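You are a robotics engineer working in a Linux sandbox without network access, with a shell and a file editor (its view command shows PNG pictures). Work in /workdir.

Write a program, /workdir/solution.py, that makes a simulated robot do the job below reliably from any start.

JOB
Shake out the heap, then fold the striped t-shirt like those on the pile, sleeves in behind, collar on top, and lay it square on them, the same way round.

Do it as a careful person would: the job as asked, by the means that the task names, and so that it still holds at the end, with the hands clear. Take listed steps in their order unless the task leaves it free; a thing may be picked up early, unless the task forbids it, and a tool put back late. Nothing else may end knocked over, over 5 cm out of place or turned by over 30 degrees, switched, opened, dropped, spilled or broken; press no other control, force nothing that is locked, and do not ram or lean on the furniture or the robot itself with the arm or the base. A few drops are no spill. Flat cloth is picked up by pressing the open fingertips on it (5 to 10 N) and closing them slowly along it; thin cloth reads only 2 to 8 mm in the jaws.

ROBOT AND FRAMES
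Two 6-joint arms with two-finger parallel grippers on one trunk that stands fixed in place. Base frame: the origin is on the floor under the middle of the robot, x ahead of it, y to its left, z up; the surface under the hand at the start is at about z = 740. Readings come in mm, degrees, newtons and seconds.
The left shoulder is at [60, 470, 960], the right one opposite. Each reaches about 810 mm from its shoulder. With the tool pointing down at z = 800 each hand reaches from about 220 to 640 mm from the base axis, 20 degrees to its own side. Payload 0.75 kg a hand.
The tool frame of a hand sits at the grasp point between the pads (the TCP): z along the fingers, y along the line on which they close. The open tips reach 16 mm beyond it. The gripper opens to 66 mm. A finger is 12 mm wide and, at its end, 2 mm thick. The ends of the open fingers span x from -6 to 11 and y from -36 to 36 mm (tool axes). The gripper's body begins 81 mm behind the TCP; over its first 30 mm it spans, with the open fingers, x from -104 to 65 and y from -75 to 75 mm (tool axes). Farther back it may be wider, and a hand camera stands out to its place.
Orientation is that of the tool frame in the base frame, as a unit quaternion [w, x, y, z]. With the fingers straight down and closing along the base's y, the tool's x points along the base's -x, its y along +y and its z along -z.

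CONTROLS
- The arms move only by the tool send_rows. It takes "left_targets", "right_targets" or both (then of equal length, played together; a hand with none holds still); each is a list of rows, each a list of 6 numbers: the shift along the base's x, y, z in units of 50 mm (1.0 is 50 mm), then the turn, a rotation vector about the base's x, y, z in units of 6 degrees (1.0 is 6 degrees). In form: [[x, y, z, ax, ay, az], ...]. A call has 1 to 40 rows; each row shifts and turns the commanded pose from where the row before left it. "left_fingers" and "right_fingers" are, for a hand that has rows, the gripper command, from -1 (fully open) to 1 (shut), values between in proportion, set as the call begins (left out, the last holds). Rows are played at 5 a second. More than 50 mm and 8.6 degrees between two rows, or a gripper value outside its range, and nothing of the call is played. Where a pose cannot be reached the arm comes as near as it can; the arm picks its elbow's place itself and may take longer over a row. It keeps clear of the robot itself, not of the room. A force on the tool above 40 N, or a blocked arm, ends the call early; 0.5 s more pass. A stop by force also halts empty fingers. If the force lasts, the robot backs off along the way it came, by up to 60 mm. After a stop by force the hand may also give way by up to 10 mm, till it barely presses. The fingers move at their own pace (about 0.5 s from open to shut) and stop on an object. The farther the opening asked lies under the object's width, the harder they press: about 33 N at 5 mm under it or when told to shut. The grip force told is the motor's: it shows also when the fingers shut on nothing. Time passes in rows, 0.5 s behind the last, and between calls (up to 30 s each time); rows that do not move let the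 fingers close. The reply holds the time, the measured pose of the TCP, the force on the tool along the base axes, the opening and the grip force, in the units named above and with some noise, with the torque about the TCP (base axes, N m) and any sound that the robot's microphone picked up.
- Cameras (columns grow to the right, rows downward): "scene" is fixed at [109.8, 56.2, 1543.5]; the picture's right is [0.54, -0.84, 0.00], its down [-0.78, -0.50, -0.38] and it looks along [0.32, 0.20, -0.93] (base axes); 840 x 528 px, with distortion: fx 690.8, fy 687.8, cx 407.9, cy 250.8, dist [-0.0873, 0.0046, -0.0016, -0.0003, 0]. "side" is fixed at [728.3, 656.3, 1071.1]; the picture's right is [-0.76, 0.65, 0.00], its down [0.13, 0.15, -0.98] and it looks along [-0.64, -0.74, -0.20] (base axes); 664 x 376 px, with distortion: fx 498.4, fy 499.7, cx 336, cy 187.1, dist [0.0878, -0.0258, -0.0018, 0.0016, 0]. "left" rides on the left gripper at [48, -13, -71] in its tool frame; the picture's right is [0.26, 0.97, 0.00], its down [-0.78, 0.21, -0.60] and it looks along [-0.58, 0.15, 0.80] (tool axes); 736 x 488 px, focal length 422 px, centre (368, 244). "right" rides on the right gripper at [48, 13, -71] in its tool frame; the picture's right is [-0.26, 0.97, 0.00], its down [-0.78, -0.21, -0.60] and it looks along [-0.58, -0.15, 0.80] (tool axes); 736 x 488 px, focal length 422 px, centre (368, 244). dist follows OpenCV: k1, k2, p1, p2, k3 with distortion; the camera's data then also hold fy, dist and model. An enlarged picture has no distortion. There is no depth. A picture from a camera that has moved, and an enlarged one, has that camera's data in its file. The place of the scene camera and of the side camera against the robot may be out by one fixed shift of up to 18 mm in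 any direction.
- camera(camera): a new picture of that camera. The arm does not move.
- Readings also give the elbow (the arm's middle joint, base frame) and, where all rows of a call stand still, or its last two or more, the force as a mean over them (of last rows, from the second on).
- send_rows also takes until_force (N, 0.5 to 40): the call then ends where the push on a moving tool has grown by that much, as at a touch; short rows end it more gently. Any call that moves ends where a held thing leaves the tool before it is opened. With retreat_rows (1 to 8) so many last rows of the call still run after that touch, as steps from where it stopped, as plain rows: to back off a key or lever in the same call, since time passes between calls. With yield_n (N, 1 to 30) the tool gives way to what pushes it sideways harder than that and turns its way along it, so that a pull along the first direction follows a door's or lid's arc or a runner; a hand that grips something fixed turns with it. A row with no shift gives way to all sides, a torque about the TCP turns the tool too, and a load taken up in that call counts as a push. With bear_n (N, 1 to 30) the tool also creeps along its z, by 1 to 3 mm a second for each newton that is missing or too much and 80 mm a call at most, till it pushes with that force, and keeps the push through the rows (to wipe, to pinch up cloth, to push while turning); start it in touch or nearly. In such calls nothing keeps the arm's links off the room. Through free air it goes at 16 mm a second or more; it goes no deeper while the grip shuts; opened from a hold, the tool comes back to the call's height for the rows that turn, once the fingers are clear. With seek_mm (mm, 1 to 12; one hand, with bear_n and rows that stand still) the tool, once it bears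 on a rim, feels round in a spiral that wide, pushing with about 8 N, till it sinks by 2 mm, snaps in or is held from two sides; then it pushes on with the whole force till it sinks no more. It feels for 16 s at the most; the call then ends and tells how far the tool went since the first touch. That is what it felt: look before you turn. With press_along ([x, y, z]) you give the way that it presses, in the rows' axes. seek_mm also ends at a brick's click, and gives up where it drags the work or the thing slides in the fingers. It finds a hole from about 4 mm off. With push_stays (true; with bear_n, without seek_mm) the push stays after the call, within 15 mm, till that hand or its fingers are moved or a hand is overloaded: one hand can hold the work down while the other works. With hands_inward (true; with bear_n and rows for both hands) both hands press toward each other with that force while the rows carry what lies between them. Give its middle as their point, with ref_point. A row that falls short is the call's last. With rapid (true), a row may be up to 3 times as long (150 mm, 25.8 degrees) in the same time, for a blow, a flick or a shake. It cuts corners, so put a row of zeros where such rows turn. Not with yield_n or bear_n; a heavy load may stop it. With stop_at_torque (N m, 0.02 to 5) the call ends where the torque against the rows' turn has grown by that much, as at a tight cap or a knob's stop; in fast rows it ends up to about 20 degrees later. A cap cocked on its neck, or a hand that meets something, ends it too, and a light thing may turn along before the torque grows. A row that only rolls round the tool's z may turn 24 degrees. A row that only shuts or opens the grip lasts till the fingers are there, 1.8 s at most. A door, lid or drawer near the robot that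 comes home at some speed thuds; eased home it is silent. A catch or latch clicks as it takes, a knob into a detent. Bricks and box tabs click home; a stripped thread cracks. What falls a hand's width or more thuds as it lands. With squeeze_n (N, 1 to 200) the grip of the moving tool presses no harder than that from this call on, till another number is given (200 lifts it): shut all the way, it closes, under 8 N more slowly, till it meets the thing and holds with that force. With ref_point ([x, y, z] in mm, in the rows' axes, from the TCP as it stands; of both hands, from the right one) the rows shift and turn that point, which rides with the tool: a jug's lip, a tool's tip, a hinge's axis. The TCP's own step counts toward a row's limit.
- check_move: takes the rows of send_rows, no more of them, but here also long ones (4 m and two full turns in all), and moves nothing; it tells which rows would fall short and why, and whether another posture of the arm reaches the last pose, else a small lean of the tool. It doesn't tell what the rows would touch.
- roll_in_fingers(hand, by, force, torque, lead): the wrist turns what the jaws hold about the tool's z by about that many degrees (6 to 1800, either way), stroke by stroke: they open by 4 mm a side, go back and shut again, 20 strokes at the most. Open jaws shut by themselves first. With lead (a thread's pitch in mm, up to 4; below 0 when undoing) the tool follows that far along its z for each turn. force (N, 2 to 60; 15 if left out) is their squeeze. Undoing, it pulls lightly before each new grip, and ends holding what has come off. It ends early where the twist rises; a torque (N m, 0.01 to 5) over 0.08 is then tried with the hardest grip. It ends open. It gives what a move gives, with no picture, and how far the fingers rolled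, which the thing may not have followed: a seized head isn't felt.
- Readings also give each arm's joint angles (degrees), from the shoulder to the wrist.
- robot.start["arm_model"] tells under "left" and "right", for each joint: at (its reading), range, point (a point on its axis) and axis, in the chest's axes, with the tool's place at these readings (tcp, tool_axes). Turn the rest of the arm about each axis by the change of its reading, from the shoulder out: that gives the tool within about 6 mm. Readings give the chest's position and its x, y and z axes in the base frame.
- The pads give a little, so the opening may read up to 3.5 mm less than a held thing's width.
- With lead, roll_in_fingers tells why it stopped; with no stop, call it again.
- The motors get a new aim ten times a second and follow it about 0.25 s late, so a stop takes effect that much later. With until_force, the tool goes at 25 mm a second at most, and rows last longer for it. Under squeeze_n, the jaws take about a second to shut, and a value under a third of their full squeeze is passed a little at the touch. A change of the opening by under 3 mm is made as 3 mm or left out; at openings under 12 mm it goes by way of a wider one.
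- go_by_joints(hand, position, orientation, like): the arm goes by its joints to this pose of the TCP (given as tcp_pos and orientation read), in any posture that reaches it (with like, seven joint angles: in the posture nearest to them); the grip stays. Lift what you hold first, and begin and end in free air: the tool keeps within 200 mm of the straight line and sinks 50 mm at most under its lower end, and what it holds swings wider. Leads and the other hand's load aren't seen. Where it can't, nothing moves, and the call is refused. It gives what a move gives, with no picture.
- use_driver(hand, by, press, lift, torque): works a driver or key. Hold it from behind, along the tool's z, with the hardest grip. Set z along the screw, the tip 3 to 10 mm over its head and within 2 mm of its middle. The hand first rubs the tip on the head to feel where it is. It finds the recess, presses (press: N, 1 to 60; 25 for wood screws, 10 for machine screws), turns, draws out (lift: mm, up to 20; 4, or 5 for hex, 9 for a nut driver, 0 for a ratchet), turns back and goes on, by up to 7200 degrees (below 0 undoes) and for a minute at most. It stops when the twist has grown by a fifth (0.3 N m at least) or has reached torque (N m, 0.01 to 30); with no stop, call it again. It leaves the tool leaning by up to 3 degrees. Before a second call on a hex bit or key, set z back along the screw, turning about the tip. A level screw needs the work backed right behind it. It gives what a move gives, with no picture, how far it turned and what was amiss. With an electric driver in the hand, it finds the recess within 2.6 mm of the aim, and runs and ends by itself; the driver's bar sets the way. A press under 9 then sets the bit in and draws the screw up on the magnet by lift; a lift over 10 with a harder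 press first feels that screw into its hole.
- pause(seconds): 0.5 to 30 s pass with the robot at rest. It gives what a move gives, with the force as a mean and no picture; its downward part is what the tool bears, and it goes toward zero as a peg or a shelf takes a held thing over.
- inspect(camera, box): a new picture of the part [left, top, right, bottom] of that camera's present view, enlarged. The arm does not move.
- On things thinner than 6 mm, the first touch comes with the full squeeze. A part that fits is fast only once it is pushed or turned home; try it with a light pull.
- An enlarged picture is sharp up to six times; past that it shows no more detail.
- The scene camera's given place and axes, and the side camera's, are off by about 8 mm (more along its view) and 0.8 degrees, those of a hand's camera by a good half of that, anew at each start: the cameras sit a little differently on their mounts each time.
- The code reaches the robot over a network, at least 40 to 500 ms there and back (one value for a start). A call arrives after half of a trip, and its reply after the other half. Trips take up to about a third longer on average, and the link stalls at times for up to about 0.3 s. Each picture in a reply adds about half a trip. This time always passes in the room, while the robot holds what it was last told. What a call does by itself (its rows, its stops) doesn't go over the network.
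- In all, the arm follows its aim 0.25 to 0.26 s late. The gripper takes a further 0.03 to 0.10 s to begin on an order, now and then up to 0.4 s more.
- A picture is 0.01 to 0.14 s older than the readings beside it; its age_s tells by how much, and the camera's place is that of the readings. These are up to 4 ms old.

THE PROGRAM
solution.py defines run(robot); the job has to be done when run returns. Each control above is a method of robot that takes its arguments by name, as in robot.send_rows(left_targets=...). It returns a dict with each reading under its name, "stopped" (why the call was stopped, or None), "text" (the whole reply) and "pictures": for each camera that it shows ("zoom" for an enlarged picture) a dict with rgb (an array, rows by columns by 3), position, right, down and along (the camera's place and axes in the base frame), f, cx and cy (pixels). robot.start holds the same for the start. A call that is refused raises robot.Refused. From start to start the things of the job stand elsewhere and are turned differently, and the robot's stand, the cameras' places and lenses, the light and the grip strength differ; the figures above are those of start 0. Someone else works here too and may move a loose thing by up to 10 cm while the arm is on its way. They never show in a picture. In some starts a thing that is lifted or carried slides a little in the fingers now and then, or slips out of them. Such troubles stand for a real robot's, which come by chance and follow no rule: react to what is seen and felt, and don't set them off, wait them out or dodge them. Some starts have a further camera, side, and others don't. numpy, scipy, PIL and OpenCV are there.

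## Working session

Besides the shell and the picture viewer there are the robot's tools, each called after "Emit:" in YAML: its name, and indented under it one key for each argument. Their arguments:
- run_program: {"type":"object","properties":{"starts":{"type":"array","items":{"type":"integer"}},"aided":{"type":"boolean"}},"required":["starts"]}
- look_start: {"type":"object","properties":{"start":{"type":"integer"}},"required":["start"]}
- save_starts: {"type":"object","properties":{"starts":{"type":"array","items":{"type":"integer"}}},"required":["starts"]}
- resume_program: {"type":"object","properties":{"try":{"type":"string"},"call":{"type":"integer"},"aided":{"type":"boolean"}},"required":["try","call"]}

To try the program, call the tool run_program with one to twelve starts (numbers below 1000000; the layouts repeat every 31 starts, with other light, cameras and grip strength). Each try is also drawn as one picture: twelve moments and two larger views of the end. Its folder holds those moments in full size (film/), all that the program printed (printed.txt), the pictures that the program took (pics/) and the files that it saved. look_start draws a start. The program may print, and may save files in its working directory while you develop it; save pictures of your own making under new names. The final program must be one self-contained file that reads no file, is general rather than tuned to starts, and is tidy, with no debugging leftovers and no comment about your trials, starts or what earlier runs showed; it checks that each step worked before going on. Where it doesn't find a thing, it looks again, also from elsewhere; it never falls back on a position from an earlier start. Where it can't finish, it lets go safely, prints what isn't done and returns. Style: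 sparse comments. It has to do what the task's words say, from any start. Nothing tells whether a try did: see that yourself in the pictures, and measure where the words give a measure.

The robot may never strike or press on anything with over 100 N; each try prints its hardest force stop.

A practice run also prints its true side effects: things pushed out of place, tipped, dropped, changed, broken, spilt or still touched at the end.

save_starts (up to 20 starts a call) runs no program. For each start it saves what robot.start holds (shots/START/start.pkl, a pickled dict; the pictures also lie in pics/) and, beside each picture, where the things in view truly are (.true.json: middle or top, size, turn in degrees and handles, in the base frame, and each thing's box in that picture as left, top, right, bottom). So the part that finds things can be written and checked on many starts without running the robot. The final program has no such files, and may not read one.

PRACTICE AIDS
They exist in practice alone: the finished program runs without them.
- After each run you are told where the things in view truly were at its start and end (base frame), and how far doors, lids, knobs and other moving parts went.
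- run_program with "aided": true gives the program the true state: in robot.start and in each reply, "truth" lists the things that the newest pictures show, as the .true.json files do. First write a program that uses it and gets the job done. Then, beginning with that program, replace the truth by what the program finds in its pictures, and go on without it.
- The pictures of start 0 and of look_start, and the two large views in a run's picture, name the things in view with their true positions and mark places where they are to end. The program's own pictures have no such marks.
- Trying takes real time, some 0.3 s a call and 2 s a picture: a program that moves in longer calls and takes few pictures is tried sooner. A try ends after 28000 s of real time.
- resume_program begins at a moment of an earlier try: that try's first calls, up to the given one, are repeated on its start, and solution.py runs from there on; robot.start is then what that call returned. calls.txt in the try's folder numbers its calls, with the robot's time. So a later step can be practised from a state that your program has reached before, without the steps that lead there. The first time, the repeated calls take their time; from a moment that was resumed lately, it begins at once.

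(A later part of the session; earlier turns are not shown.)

View /workdir/view/sheet0.jpg

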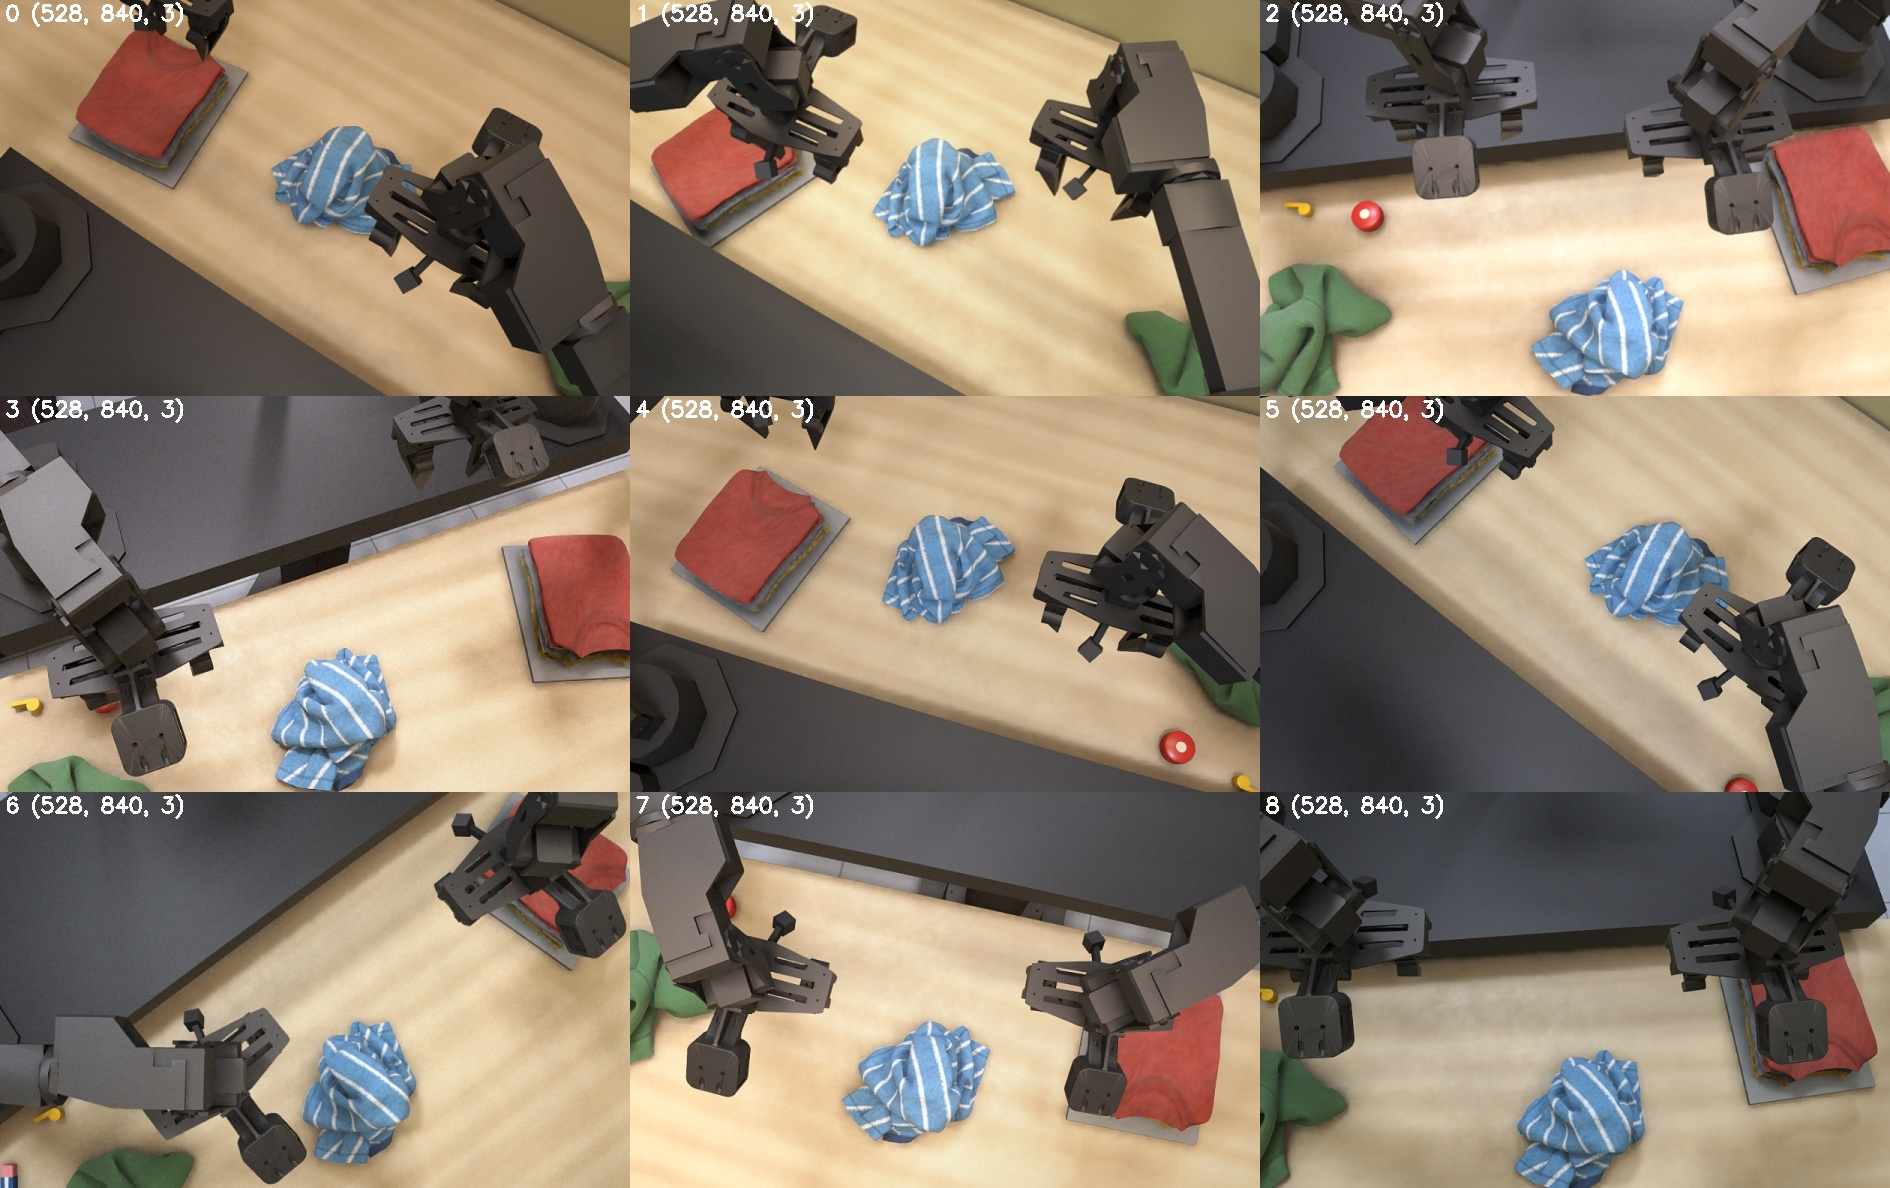

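View /workdir/view/sheet1.jpg

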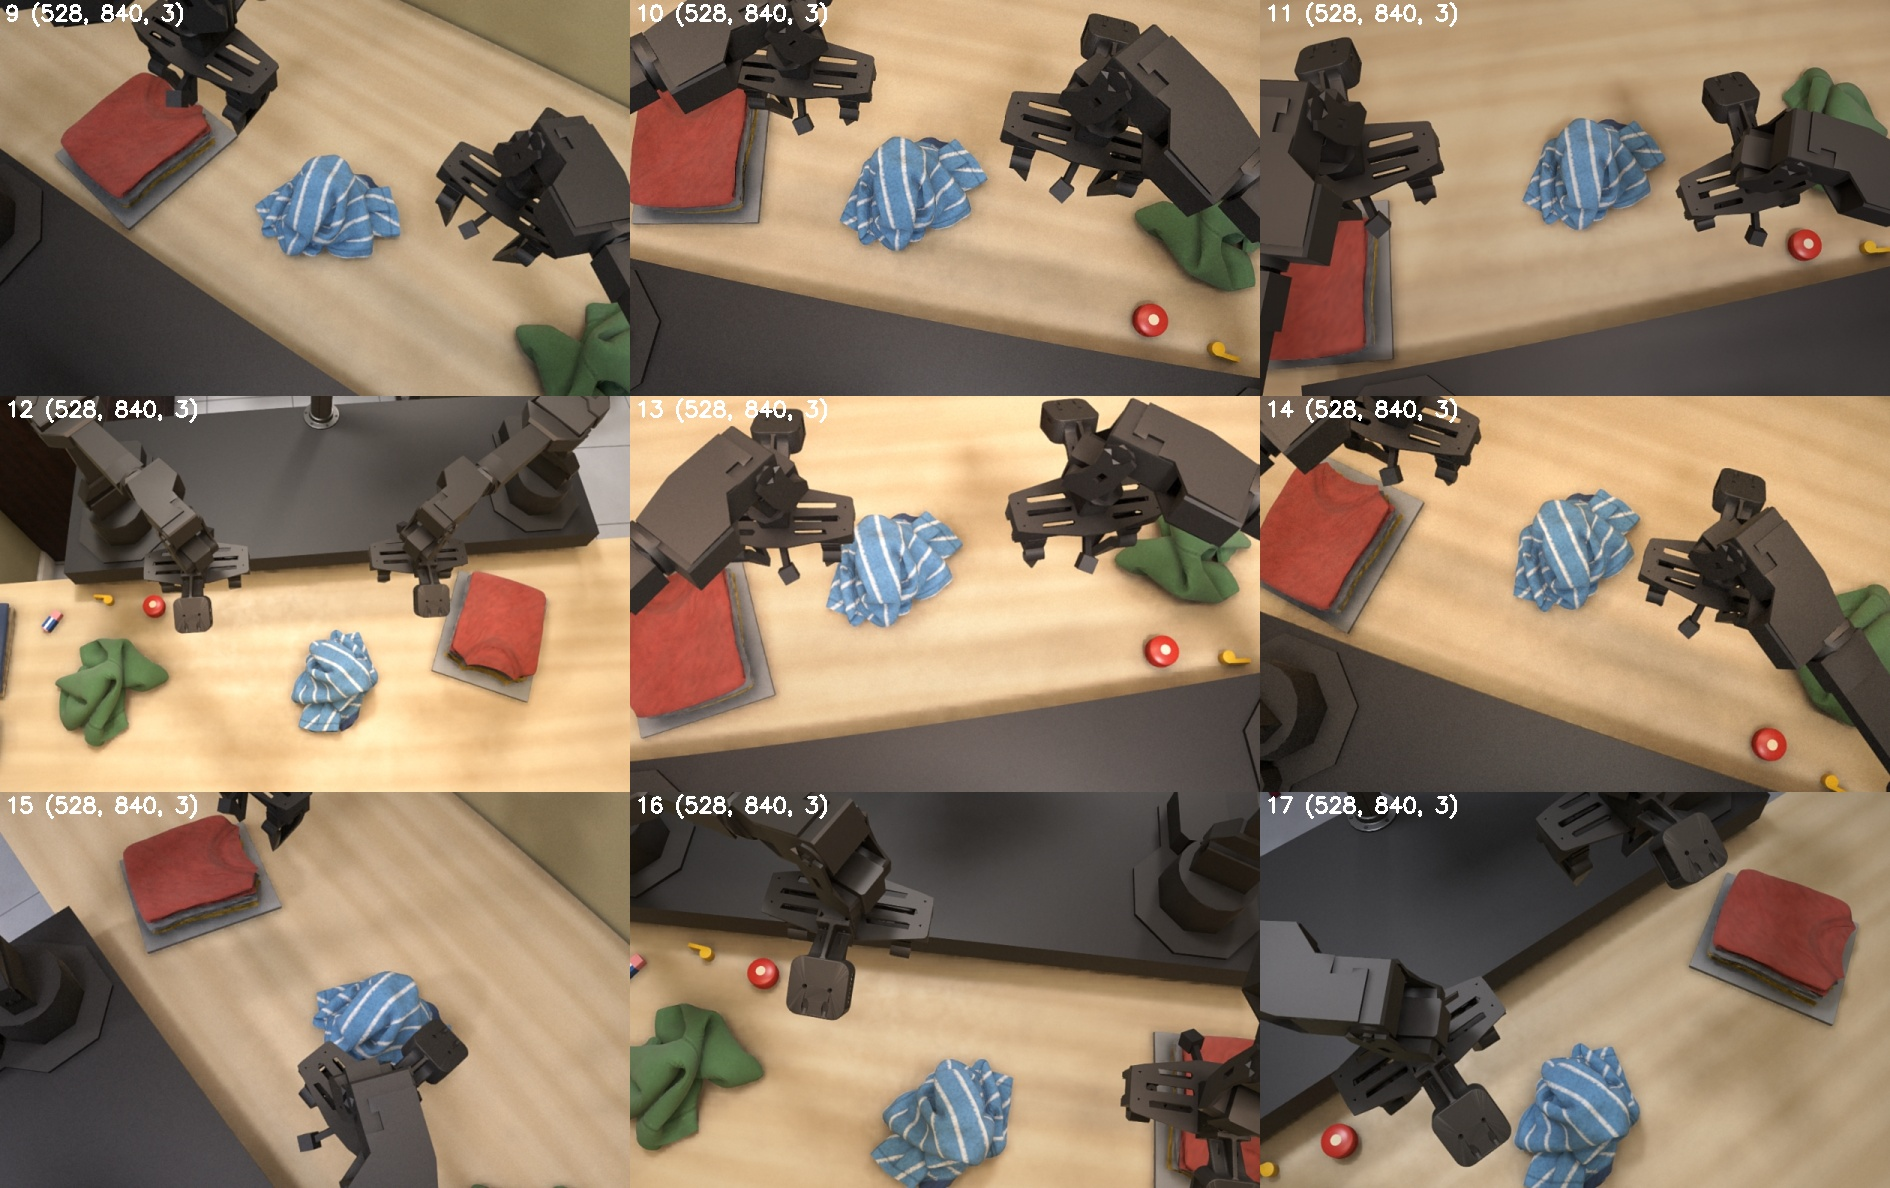

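```bash
cd /workdir; cat > dev/heap.py <<'E'
import pickle,json,cv2,numpy as np,sys
np.set_printoptions(suppress=True,linewidth=200)
for s in range(40):
    T={}
    for c in ['scene','left','right','side']:
        for t in json.load(open(f'shots/{s}/pics/000_{c}.true.json'))['things']: T[t['name']]=t
    t=T['striped t-shirt']
    c=np.array(t['centre']); n=np.array(t['neck'])-c
    a=np.arctan2(n[1],n[0]); R=np.array([[np.cos(a),np.sin(a),0],[-np.sin(a),np.cos(a),0],[0,0,1]])
    oc=(np.array(t['own_corners'])-c)@R.T
    print(s,c,round(np.degrees(a)),np.round(np.linalg.norm(n[:2])),np.round(oc[:,:2]).ravel(),t['top_z'],t['lies_open'])
E
python3 dev/heap.py
```

```text
0 [434. 156. 772.] -32 86.0 [-76. -26.  -8.   1.  74. -82. -74.  60.] 851.0 0.21
1 [457. -31. 772.] -8 87.0 [-75. -27.  -7.   1.  74. -82. -74.  58.] 851.0 0.2
2 [472.  54. 772.] -35 87.0 [-75. -25.  -7.   1.  74. -82. -73.  60.] 851.0 0.2
3 [ 446. -143.  772.] -15 87.0 [-75. -25.  -8.   2.  73. -82. -74.  60.] 851.0 0.21
4 [432. 158. 772.] -6 87.0 [-75. -25.  -7.   1.  74. -83. -73.  60.] 851.0 0.2
5 [445. -12. 772.] -27 86.0 [-75. -26.  -7.   1.  74. -82. -74.  59.] 851.0 0.2
6 [483.  -6. 772.] -21 87.0 [-75. -25.  -7.   2.  73. -82. -73.  60.] 851.0 0.21
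7 [498. -82. 772.] -13 86.0 [-76. -24.  -8.   2.  73. -82. -73.  60.] 851.0 0.2
8 [454.  79. 772.] -9 87.0 [-75. -26.  -7.   1.  74. -82. -74.  59.] 851.0 0.2
9 [412.  65. 772.] -24 87.0 [-75. -25.  -8.   2.  74. -82. -73.  60.] 851.0 0.2
10 [376.  78. 772.] -17 87.0 [-75. -25.  -7.   2.  74. -82. -73.  60.] 851.0 0.2
11 [429. 143. 772.] -38 87.0 [-75. -24.  -7.   2.  73. -82. -73.  61.] 851.0 0.21
12 [440. -25. 772.] 9 87.0 [-76. -25.  -8.   2.  74. -82. -73.  60.] 851.0 0.2
13 [441.  90. 772.] -26 87.0 [-75. -26.  -8.   2.  73. -82. -74.  60.] 851.0 0.21
14 [441. 166. 772.] 7 88.0 [-75. -26.  -7.   2.  74. -82. -73.  60.] 851.0 0.2
15 [468. 139. 772.] -30 87.0 [-76. -24.  -7.   2.  73. -83. -73.  61.] 851.0 0.21
16 [444. 115. 772.] -10 87.0 [-75. -25.  -7.   2.  74. -82. -73.  59.] 851.0 0.21
17 [416. -12. 772.] -23 87.0 [-75. -25.  -7.   1.  74. -83. -72.  60.] 851.0 0.21
18 [482. 136. 772.] -8 87.0 [-75. -26.  -7.   1.  73. -83. -73.  59.] 851.0 0.21
19 [460. 116. 772.] 9 87.0 [-76. -25.  -8.   1.  73. -83. -73.  60.] 851.0 0.21
20 [371.   9. 772.] -22 87.0 [-75. -25.  -7.   1.  74. -82. -73.  60.] 851.0 0.2
21 [421.  -4. 772.] -9 87.0 [-75. -26.  -7.   1.  73. -83. -73.  60.] 851.0 0.21
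22 [437.  51. 772.] -36 87.0 [-75. -26.  -7.   1.  74. -82. -73.  59.] 851.0 0.21
23 [480. 105. 772.] -10 87.0 [-75. -26.  -7.   2.  74. -82. -73.  59.] 851.0 0.21
24 [ 503. -156.  772.] -14 87.0 [-75. -24.  -8.   2.  72. -83. -73.  61.] 851.0 0.21
25 [ 442. -118.  772.] -8 87.0 [-75. -26.  -7.   1.  74. -83. -74.  59.] 851.0 0.21
26 [454. 227. 772.] -4 87.0 [-75. -26.  -7.   2.  74. -82. -73.  59.] 851.0 0.2
27 [453.  12. 772.] -25 86.0 [-75. -26.  -7.   1.  73. -82. -73.  59.] 851.0 0.2
28 [456. -15. 772.] -17 87.0 [-75. -25.  -7.   2.  73. -82. -73.  61.] 851.0 0.21
29 [ 475. -154.  772.] -27 87.0 [-75. -24.  -8.   2.  73. -83. -73.  60.] 851.0 0.21
30 [431. 184. 772.] -37 88.0 [-75. -25.  -7.   1.  74. -82. -72.  59.] 851.0 0.21
31 [434. 156. 772.] -32 86.0 [-76. -26.  -8.   1.  74. -82. -74.  60.] 851.0 0.21
32 [457. -31. 772.] -7 87.0 [-75. -25.  -7.   2.  73. -82. -73.  60.] 851.0 0.2
33 [472.  54. 772.] -35 87.0 [-75. -25.  -7.   1.  74. -82. -73.  60.] 851.0 0.2
34 [ 446. -142.  772.] -15 87.0 [-75. -26.  -8.   1.  73. -83. -73.  59.] 851.0 0.21
35 [432. 158. 772.] -6 87.0 [-75. -25.  -7.   1.  74. -83. -73.  60.] 851.0 0.2
36 [445. -12. 772.] -27 86.0 [-75. -26.  -8.   2.  74. -82. -74.  59.] 851.0 0.2
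37 [483.  -6. 772.] -21 87.0 [-75. -25.  -7.   2.  73. -82. -73.  60.] 851.0 0.21
38 [498. -81. 772.] -13 86.0 [-75. -26.  -8.   1.  74. -82. -74.  59.] 851.0 0.2
39 [454.  79. 772.] -9 87.0 [-75. -26.  -7.   1.  74. -82. -74.  59.] 851.0 0.2
```

View /workdir/view/sheet2.jpg

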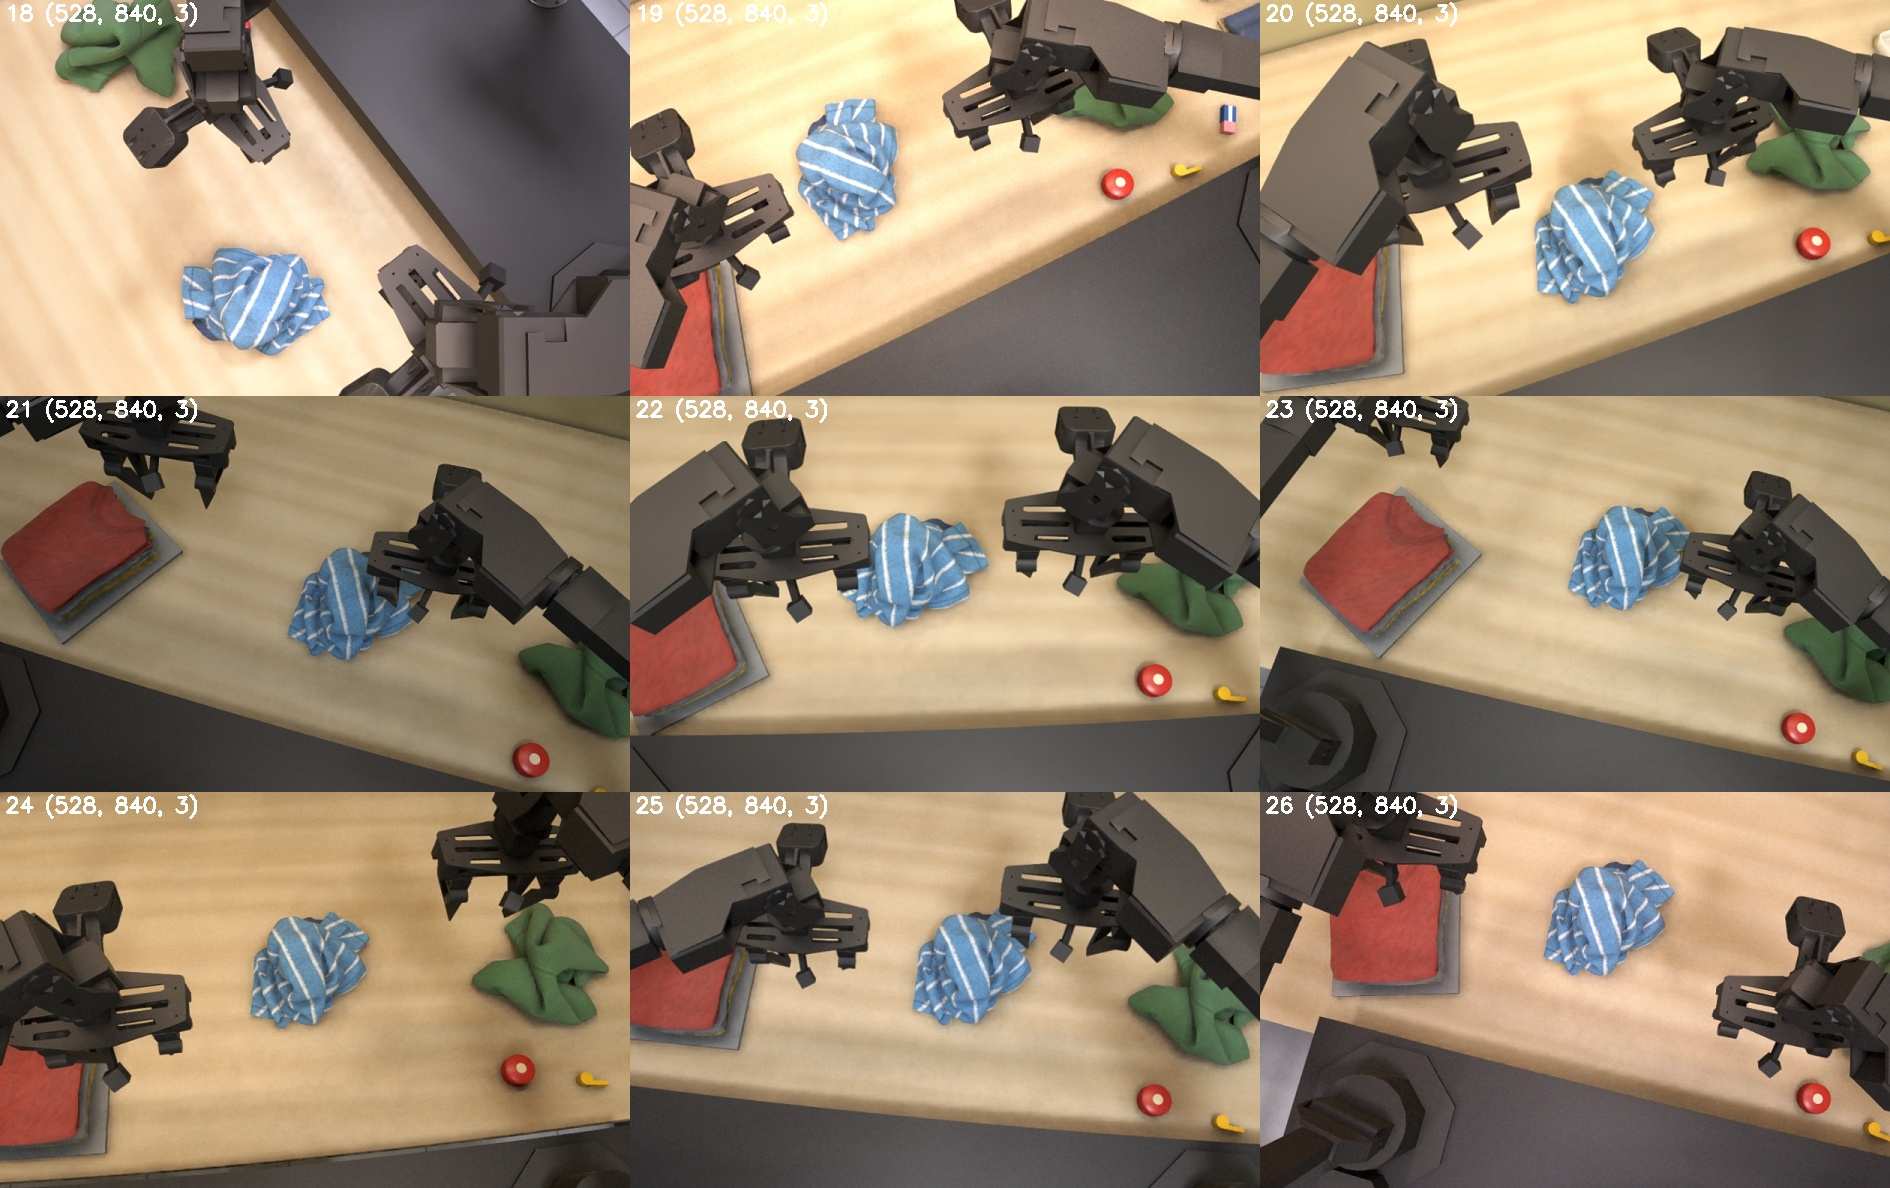

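```bash
cd /workdir; cat > dev/base.py <<'E'
import time
import numpy as np
import cv2
from scipy.spatial.transform import Rotation as Rot

np.set_printoptions(suppress=True, precision=1, linewidth=200)
TABLE = 740.0
HANDS = ("left", "right")
DOWN = np.diag([-1.0, 1.0, -1.0])


def unit(v):
    v = np.asarray(v, float)
    return v / (np.linalg.norm(v) + 1e-12)


def quat_matrix(q):
    return Rot.from_quat([q[1], q[2], q[3], q[0]]).as_matrix()


def tool(yaw=0.0, lean=0.0, toward=0.0):
    """Tool turned by yaw about the vertical, its tip leaning by lean toward the heading."""
    a = np.radians(toward)
    axis = np.array([np.sin(a), -np.cos(a), 0.0])
    return Rot.from_rotvec(axis * np.radians(lean)).as_matrix() @ Rot.from_euler("z", yaw, degrees=True).as_matrix() @ DOWN


class Bot:
    def __init__(self, robot):
        self.robot = robot
        self.last = robot.start
        self.cmd = {h: (self.pos(h), self.rot(h)) for h in HANDS}
        self.t0 = time.time()

    def pos(self, h):
        return np.array(self.last[h + "_tcp_pos"], float)

    def rot(self, h):
        return quat_matrix(self.last[h + "_orientation"])

    def rows(self, h, p, R, n):
        p0, R0 = self.cmd[h]
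        w = Rot.from_matrix(R @ R0.T).as_rotvec(degrees=True)
        return [list((np.asarray(p) - p0) / n / 50) + list(w / n / 6)] * n

    def move(self, step=45, fingers={}, **goals):
        kw = {k: goals.pop(k) for k in list(goals) if k not in HANDS}
        n = 1
        for h, (p, R) in goals.items():
            p0, R0 = self.cmd[h]
            n = max(n, np.linalg.norm(p - p0) / step, np.degrees(Rot.from_matrix(R @ R0.T).magnitude()) / 8)
        n = int(np.ceil(n))
        for h, (p, R) in goals.items():
            kw[h + "_targets"] = self.rows(h, p, R, n)
            self.cmd[h] = (np.array(p, float), R)
        for h, f in fingers.items():
            kw[h + "_fingers"] = f
        self.last = self.robot.send_rows(**kw)
        return self.last
E
cat dev/base.py > solution.py; cat >> solution.py <<'E'

def run(robot):
    import os
    print(os.getcwd(), os.listdir('.'))
    b = Bot(robot)
    print(robot.start.get('truth'))
    t=time.time()
    r = b.move(left=([300, 470, 1150], tool(0)), right=([300, -470, 1150], tool(0)))
    print(time.time()-t, r['text'], list(r), list(r['pictures']))
    t=time.time()
    r = robot.camera(camera='scene')
    print(time.time()-t, r['text'], list(r))
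    r = robot.inspect(camera='scene', box=[340,140,600,340])
    r = robot.inspect(camera='scene', box=[80,20,340,260])
    print(time.time()-t, r['text'], list(r))
    t=time.time()
    r = b.move(left=([450, 300, 950], tool(-60,0)))
    print(time.time()-t, r['text'])
    r = robot.camera(camera='left')
    r = b.move(left=([400, 506, 1000], tool(0,20,180)))
    print(r['text'])
    r = robot.camera(camera='left')
    r = b.move(left=([400, 306, 1150], tool(-45,0,180)),fingers={'left':1})
    print(r['text'])
    r = robot.camera(camera='left')
    r = robot.check_move(left_targets=[[0,-8,-7,0,0,0]])
    print(r)
    t=time.time()
    r = robot.pause(seconds=5)
    print(time.time()-t, r['text'])
E
```

```text
(no output)
```

Emit:
run_program:
  starts: [0]
  aided: true

```text
start 0: the program ran to its end; ended at 17 s after 12 calls; force stops 0; side effects: none; picture: runs/003_start0/film.png
truly, at the start (base frame, mm): striped t-shirt middle [434.0, 156.0, 772.0], its own corners (two of the hem, then the upper outer ends) [[356.0, 174.0, 741.0], [428.0, 161.0, 741.0], [453.0, 47.0, 741.0], [403.0, 246.0, 741.0]], the middle of its top edge [507.0, 110.0, 745.0], 21% lying open; folded red t-shirt middle [388.0, 506.0, 801.0], turned -84.0 degrees; folded grey t-shirt middle [395.0, 507.0, 780.0], turned -83.0 degrees; folded yellow t-shirt middle [391.0, 507.0, 759.0], turned -85.0 degrees; t-shirt board middle [392.0, 506.0, 744.0], turned -84.0 degrees; yo-yo middle [240.0, -220.0, 755.0], turned 90.0 degrees; green shorts middle [423.0, -319.0, 768.0], its own corners (two of the hem, then the upper outer ends) [[377.0, -302.0, 741.0], [404.0, -411.0, 741.0], [454.0, -372.0, 743.0], [471.0, -335.0, 741.0]], the middle of its top edge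 [543.0, -330.0, 756.0], 25% lying open
truly, at the end (base frame, mm): striped t-shirt middle [434.0, 156.0, 772.0], its own corners (two of the hem, then the upper outer ends) [[356.0, 174.0, 741.0], [428.0, 161.0, 741.0], [453.0, 47.0, 741.0], [403.0, 246.0, 741.0]], the middle of its top edge [507.0, 110.0, 745.0], 21% lying open; folded red t-shirt middle [388.0, 506.0, 801.0], turned -84.0 degrees; folded grey t-shirt middle [395.0, 507.0, 780.0], turned -83.0 degrees; green shorts middle [423.0, -319.0, 768.0], its own corners (two of the hem, then the upper outer ends) [[377.0, -302.0, 741.0], [404.0, -411.0, 741.0], [454.0, -372.0, 743.0], [471.0, -335.0, 741.0]], the middle of its top edge [543.0, -330.0, 756.0], 25% lying open; folded yellow t-shirt middle [391.0, 507.0, 759.0], turned -85.0 degrees; whistle middle [213.0, -341.0, 749.0], turned -98.0 degrees
ear posture reaches the last pose from here; it does with the tool turned by [-21.0, -21.0, 0.0] degrees about the base axes)', 'left hand would fall short': 'row 1 (row 1: joint 2 at its end (1 is at the shoulder); short by 92.0 mm and 0.0 degrees; no clear posture reaches the last pose from here; it does with the tool turned by [-21.0, -21.0, 0.0] degrees about the base axes)', 'truth': [{'name': 'striped t-shirt', 'centre': [434.0, 156.0, 772.0], 'corners': [[352.0, 234.0, 744.0], [445.0, 29.0, 748.0], [516.0, 85.0, 742.0], [394.0, 272.0, 743.0]], 'top_z': 851.0, 'own_corners': [[356.0, 174.0, 741.0], [428.0, 161.0, 741.0], [453.0, 47.0, 741.0], [403.0, 246.0, 741.0]], 'lies_open': 0.21, 'neck': [507.0, 110.0, 745.0]}, {'name': 'folded red t-shirt', 'centre': [388.0, 506.0, 801.0], 'size': [189.0, 229.0, 21.0], 'yaw': -84.0, 'tilt': 0, 'foot_top_z': [790.0, 811.0]}, {'name': 'folded grey t-shirt',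 'centre': [395.0, 507.0, 780.0], 'size': [189.0, 229.0, 21.0], 'yaw': -83.0, 'tilt': 0, 'foot_top_z': [767.0, 792.0]}, {'name': 'green shorts', 'centre': [423.0, -319.0, 768.0], 'corners': [[306.0, -344.0, 748.0], [406.0, -435.0, 755.0], [543.0, -330.0, 756.0], [406.0, -185.0, 749.0]], 'top_z': 839.0, 'own_corners': [[377.0, -302.0, 741.0], [404.0, -411.0, 741.0], [454.0, -372.0, 743.0], [471.0, -335.0, 741.0]], 'lies_open': 0.25, 'neck': [543.0, -330.0, 756.0]}, {'name': 'folded yellow t-shirt', 'centre': [391.0, 507.0, 759.0], 'size': [189.0, 229.0, 21.0], 'yaw': -85.0, 'tilt': 0, 'foot_top_z': [749.0, 770.0]}, {'name': 'whistle', 'centre': [213.0, -341.0, 749.0], 'size': [46.0, 18.0, 21.0], 'yaw': -98.0, 'tilt': 90, 'foot_top_z': [740.0, 758.0]}], 'pictures': {}}
5.886396646499634 t: 16.7
left_tcp_pos: [401.8, 307.2, 1148.9]
left_orientation: [0.001, 0.381, 0.925, -0.005]
left_ft_force: [-8.3, 3.8, -7.0]
left_mean force: [-10.89, 5.65, -9.03]
left_wrist_torque: [-0.12, -0.1, 0.03]
left_gripper_width: 0.0
left_grasp_force: 25.7
left_joint angles: [25.2, 6.8, 0.0, 64.2, 0.6, 109.0, -19.5]
left_elbow: [146.0, 429.8, 1251.2]
right_tcp_pos: [301.8, -472.5, 1157.0]
right_orientation: [-0.006, 0.001, 1.0, 0.01]
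right_ft_force: [3.4, 1.0, -1.3]
right_mean force: [3.59, 0.66, -1.28]
right_wrist_torque: [-0.07, -0.1, -0.03]
right_gripper_width: 66.0
right_grasp_force: 0.1
right_joint angles: [-1.6, -18.8, 0.0, 90.7, 1.2, 108.9, -1.1]
right_elbow: [19.1, -469.1, 1262.8]
chest position: [0.0, -0.1, 960.1]
chest axes: [[1.0, 0.0, 0.0], [0.0, 1.0, 0.0], [0.0, 0.0, 1.0]]
```

```bash
cd /workdir; ls -R runs/003_start0; cat runs/003_start0/calls.txt; cut -c1-400 runs/003_start0/printed.txt | head -90
```

```text
runs/003_start0:
calls.txt
film
film.png
pics
printed.txt
solution.py

runs/003_start0/film:
00_0s.png
01_0s.png
02_3s.png
03_3s.png
04_3s.png
05_8s.png
06_8s.png
07_17s.png
08_17s.png
09_17s.png
10_17s.png
11_17s.png

runs/003_start0/pics:
000_left.json
000_left.png
000_right.json
000_right.png
000_scene.json
000_scene.png
000_side.json
000_side.png
002_scene.json
002_scene.png
003_zoom.json
003_zoom.png
004_zoom.json
004_zoom.png
006_left.json
006_left.png
009_left.json
009_left.png
011_left.json
011_left.png
1 2.9 s send_rows
2 3.0 s camera
3 3.2 s inspect
4 3.5 s inspect
5 5.9 s send_rows
6 6.0 s camera
7 8.3 s send_rows
8 8.5 s camera
9 10.7 s send_rows
10 10.8 s camera
11 11.1 s check_move
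12 16.7 s pause
/workdir/runs/003_start0 ['.link', 'solution.py', 'printed.txt', 'pics']
[{'name': 'striped t-shirt', 'centre': [434.0, 156.0, 772.0], 'corners': [[352.0, 234.0, 744.0], [445.0, 29.0, 748.0], [516.0, 85.0, 742.0], [394.0, 272.0, 743.0]], 'top_z': 851.0, 'own_corners': [[356.0, 174.0, 741.0], [428.0, 161.0, 741.0], [453.0, 47.0, 741.0], [403.0, 246.0, 741.0]], 'lies_open': 0.21, 'neck': [507.0, 110.0, 745.0]}, {'name': 'folded red t-shirt', 'centre': [388.0, 506.0, 801.
3.83132266998291 t: 2.9
left_tcp_pos: [304.2, 469.4, 1147.0]
left_orientation: [-0.009, -0.002, 1.0, -0.002]
left_ft_force: [1.2, -1.4, -8.3]
left_wrist_torque: [0.07, -0.31, 0.07]
left_gripper_width: 66.0
left_grasp_force: 0.0
left_joint angles: [0.0, -18.8, 0.0, 92.7, 0.2, 107.2, 0.2]
left_elbow: [18.9, 469.8, 1263.1]
right_tcp_pos: [302.2, -470.0, 1153.6]
right_orientation: [-0.011, -0.002, 1.0, 0.01]
right_ft_force: [0.5, 1.2, -8.3]
right_wrist_torque: [-0.08, -0.31, -0.06]
right_gripper_width: 66.0
right_grasp_force: 0.0
right_joint angles: [-0.9, -18.6, 0.0, 91.2, 1.1, 108.8, -0.7]
right_elbow: [21.0, -468.9, 1262.9]
left joints allow a turn about the tool's z of: [170.0, -170.0]
right joints allow a turn about the tool's z of: [170.0, -170.0]
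chest position: [0.0, -0.1, 960.1]
chest axes: [[1.0, 0.0, 0.0], [0.0, 1.0, 0.0], [0.0, 0.0, 1.0]] ['stopped', 'text', 't', 'left_tcp_pos', 'left_orientation', 'left_ft_force', 'left_wrist_torque', 'left_gripper_width', 'left_grasp_force', 'left_joint angles', 'left_elbow', 'right_tcp_pos', 'right_orientation', 'right_ft_force', 'right_wrist_torque', 'right_gripper_width', 'right_grasp_force', 'right_joint angles', 'right_elbow', "
1.8113138675689697 taken ['stopped', 'text', 'taken', 'truth', 'pictures']
4.862840175628662 2.12 times; it has an f, cx and cy of its own ['stopped', 'text', '2.12 times; it has an f, cx and cy of its own', 'truth', 'pictures']
2.9531173706054688 t: 5.9
left_tcp_pos: [446.3, 304.1, 951.8]
left_orientation: [-0.005, 0.496, 0.868, -0.006]
left_ft_force: [-12.6, 5.0, -1.9]
left_wrist_torque: [0.22, 0.25, 0.01]
left_gripper_width: 66.0
left_grasp_force: 0.0
left_joint angles: [22.9, 14.8, 0.0, 91.3, 0.7, 74.5, -36.8]
left_elbow: [184.0, 417.9, 1234.8]
right_tcp_pos: [302.2, -472.3, 1155.0]
right_orientation: [-0.01, 0.001, 1.0, 0.01]
right_ft_force: [2.8, 1.0, -3.8]
right_wrist_torque: [-0.11, -0.2, -0.1]
right_gripper_width: 66.0
right_grasp_force: 0.0
right_joint angles: [-1.5, -18.7, 0.0, 90.9, 1.2, 108.9, -1.1]
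right_elbow: [19.9, -469.0, 1263.1]
left joints allow a turn about the tool's z of: [130.0, -210.0]
chest position: [0.0, -0.1, 960.1]
chest axes: [[1.0, 0.0, 0.0], [0.0, 1.0, 0.0], [0.0, 0.0, 1.0]]
t: 8.3
left_tcp_pos: [400.3, 503.8, 994.3]
left_orientation: [-0.182, 0.004, 0.983, -0.003]
left_ft_force: [-4.4, -0.7, -6.7]
left_wrist_torque: [-0.06, -0.33, -0.01]
left_gripper_width: 66.0
left_grasp_force: 0.0
left_joint angles: [-4.8, 11.8, 0.0, 89.9, -1.5, 99.3, -5.2]
left_elbow: [179.1, 480.0, 1242.0]
right_tcp_pos: [302.3, -472.4, 1155.6]
right_orientation: [-0.009, 0.001, 1.0, 0.011]
right_ft_force: [1.9, 0.9, -3.5]
right_wrist_torque: [-0.13, -0.19, -0.07]
right_gripper_width: 66.0
right_grasp_force: 0.0
right_joint angles: [-1.5, -18.7, 0.0, 90.8, 1.2, 108.9, -1.1]
right_elbow: [19.9, -469.0, 1263.1]
left joints allow a turn about the tool's z of: [170.0, -180.0]
chest position: [0.0, -0.1, 960.1]
chest axes: [[1.0, 0.0, 0.0], [0.0, 1.0, 0.0], [0.0, 0.0, 1.0]]
t: 10.7
left_tcp_pos: [401.2, 308.4, 1147.7]
left_orientation: [-0.001, 0.379, 0.925, -0.005]
left_ft_force: [-12.8, 6.6, -13.0]
left_wrist_torque: [-0.15, -0.21, 0.02]
left_gripper_width: 0.0
left_grasp_force: 25.8
left_joint angles: [25.0, 6.7, 0.0, 64.6, 0.6, 108.9, -19.4]
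left_elbow: [145.0, 430.0, 1251.1]
right_tcp_pos: [302.2, -472.4, 1156.1]
right_orientation: [-0.008, 0.001, 1.0, 0.011]
right_ft_force: [3.6, 0.6, -2.3]
right_wrist_torque: [-0.08, -0.1, -0.06]
right_gripper_width: 66.0
right_grasp_force: 0.1
right_joint angles: [-1.5, -18.7, 0.0, 90.8, 1.2, 108.9, -1.1]
right_elbow: [19.9, -469.0, 1263.1]
left joints allow a turn about the tool's z of: [150.0, -190.0]
chest position: [0.0, -0.1, 960.1]
chest axes: [[1.0, 0.0, 0.0], [0.0, 1.0, 0.0], [0.0, 0.0, 1.0]]
{'stopped': None, 'text': 'left hand would fall short: row 1 (row 1: joint 2 at its end (1 is at the shoulder); short by 92.0 mm and 0.0 degrees; no clear posture reaches the last pose from here; it does with the tool turned by [-21.0, -21.0, 0.0] degrees about the base axes)', 'left hand would fall short': 'row 1 (row 1: joint 2 at its end (1 is at the shoulder); short by 92.0 mm and 0.0 degrees;
5.886396646499634 t: 16.7
left_tcp_pos: [401.8, 307.2, 1148.9]
left_orientation: [0.001, 0.381, 0.925, -0.005]
left_ft_force: [-8.3, 3.8, -7.0]
```

View /workdir/runs/003_start0/film.png

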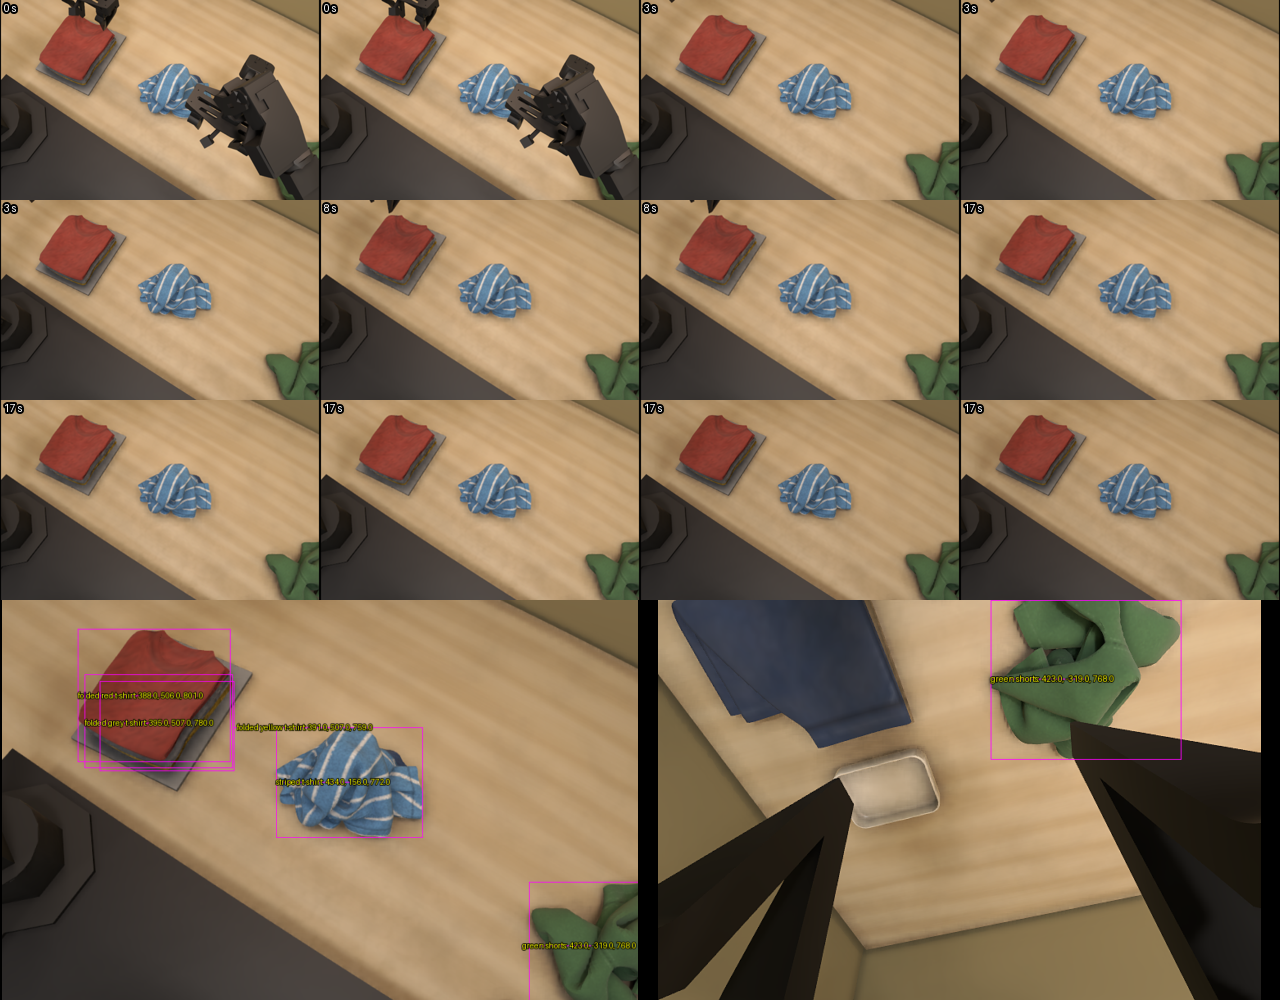

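```bash
cd /workdir; cat > dev/mont.py <<'E'
import sys,cv2,numpy as np,glob,os
# usage: mont.py out cols width files...
out,cols,w=sys.argv[1],int(sys.argv[2]),int(sys.argv[3])
fs=[]
for a in sys.argv[4:]: fs+=sorted(glob.glob(a))
ims=[]
for f in fs:
    im=cv2.imread(f); im=cv2.resize(im,(w,int(im.shape[0]*w/im.shape[1])),interpolation=cv2.INTER_AREA)
    lab=os.path.basename(f)[:-4]
    if len(set(os.path.dirname(x) for x in fs))>1: lab=f.split('/')[1]+' '+lab
    cv2.putText(im,lab,(4,14),0,0.45,(0,0,0),3);cv2.putText(im,lab,(4,14),0,0.45,(255,255,255),1)
    ims.append(im)
rows=[]
for i in range(0,len(ims),cols):
    r=ims[i:i+cols]; h=max(x.shape[0] for x in r)
    r=[np.pad(x,((0,h-x.shape[0]),(0,0),(0,0))) for x in r]
    while len(r)<cols: r.append(r[0]*0)
    rows.append(np.hstack(r))
cv2.imwrite(out,np.vstack(rows),[cv2.IMWRITE_JPEG_QUALITY,90] if out.endswith('jpg') else [])
E
python3 dev/mont.py view/m.jpg 3 600 runs/003_start0/pics/00[3469]_*.png runs/003_start0/pics/011*.png; cat runs/003_start0/pics/003_zoom.json; python3 -c "
import cv2;print(cv2.imread('runs/003_start0/pics/003_zoom.png').shape,cv2.imread('runs/003_start0/pics/004_zoom.png').shape, cv2.imread('runs/003_start0/film/00_0s.png').shape)"
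```

```text
{"position": [109.8, 56.2, 1543.5], "right": [0.5365, -0.8439, 0.0], "down": [-0.7806, -0.4963, -0.3799], "along": [0.3206, 0.2038, -0.925], "f": 1791.9, "cx": 256.9, "cy": 290.9, "age_s": 0.124}(526, 840, 3) (526, 840, 3) (400, 640, 3)
```

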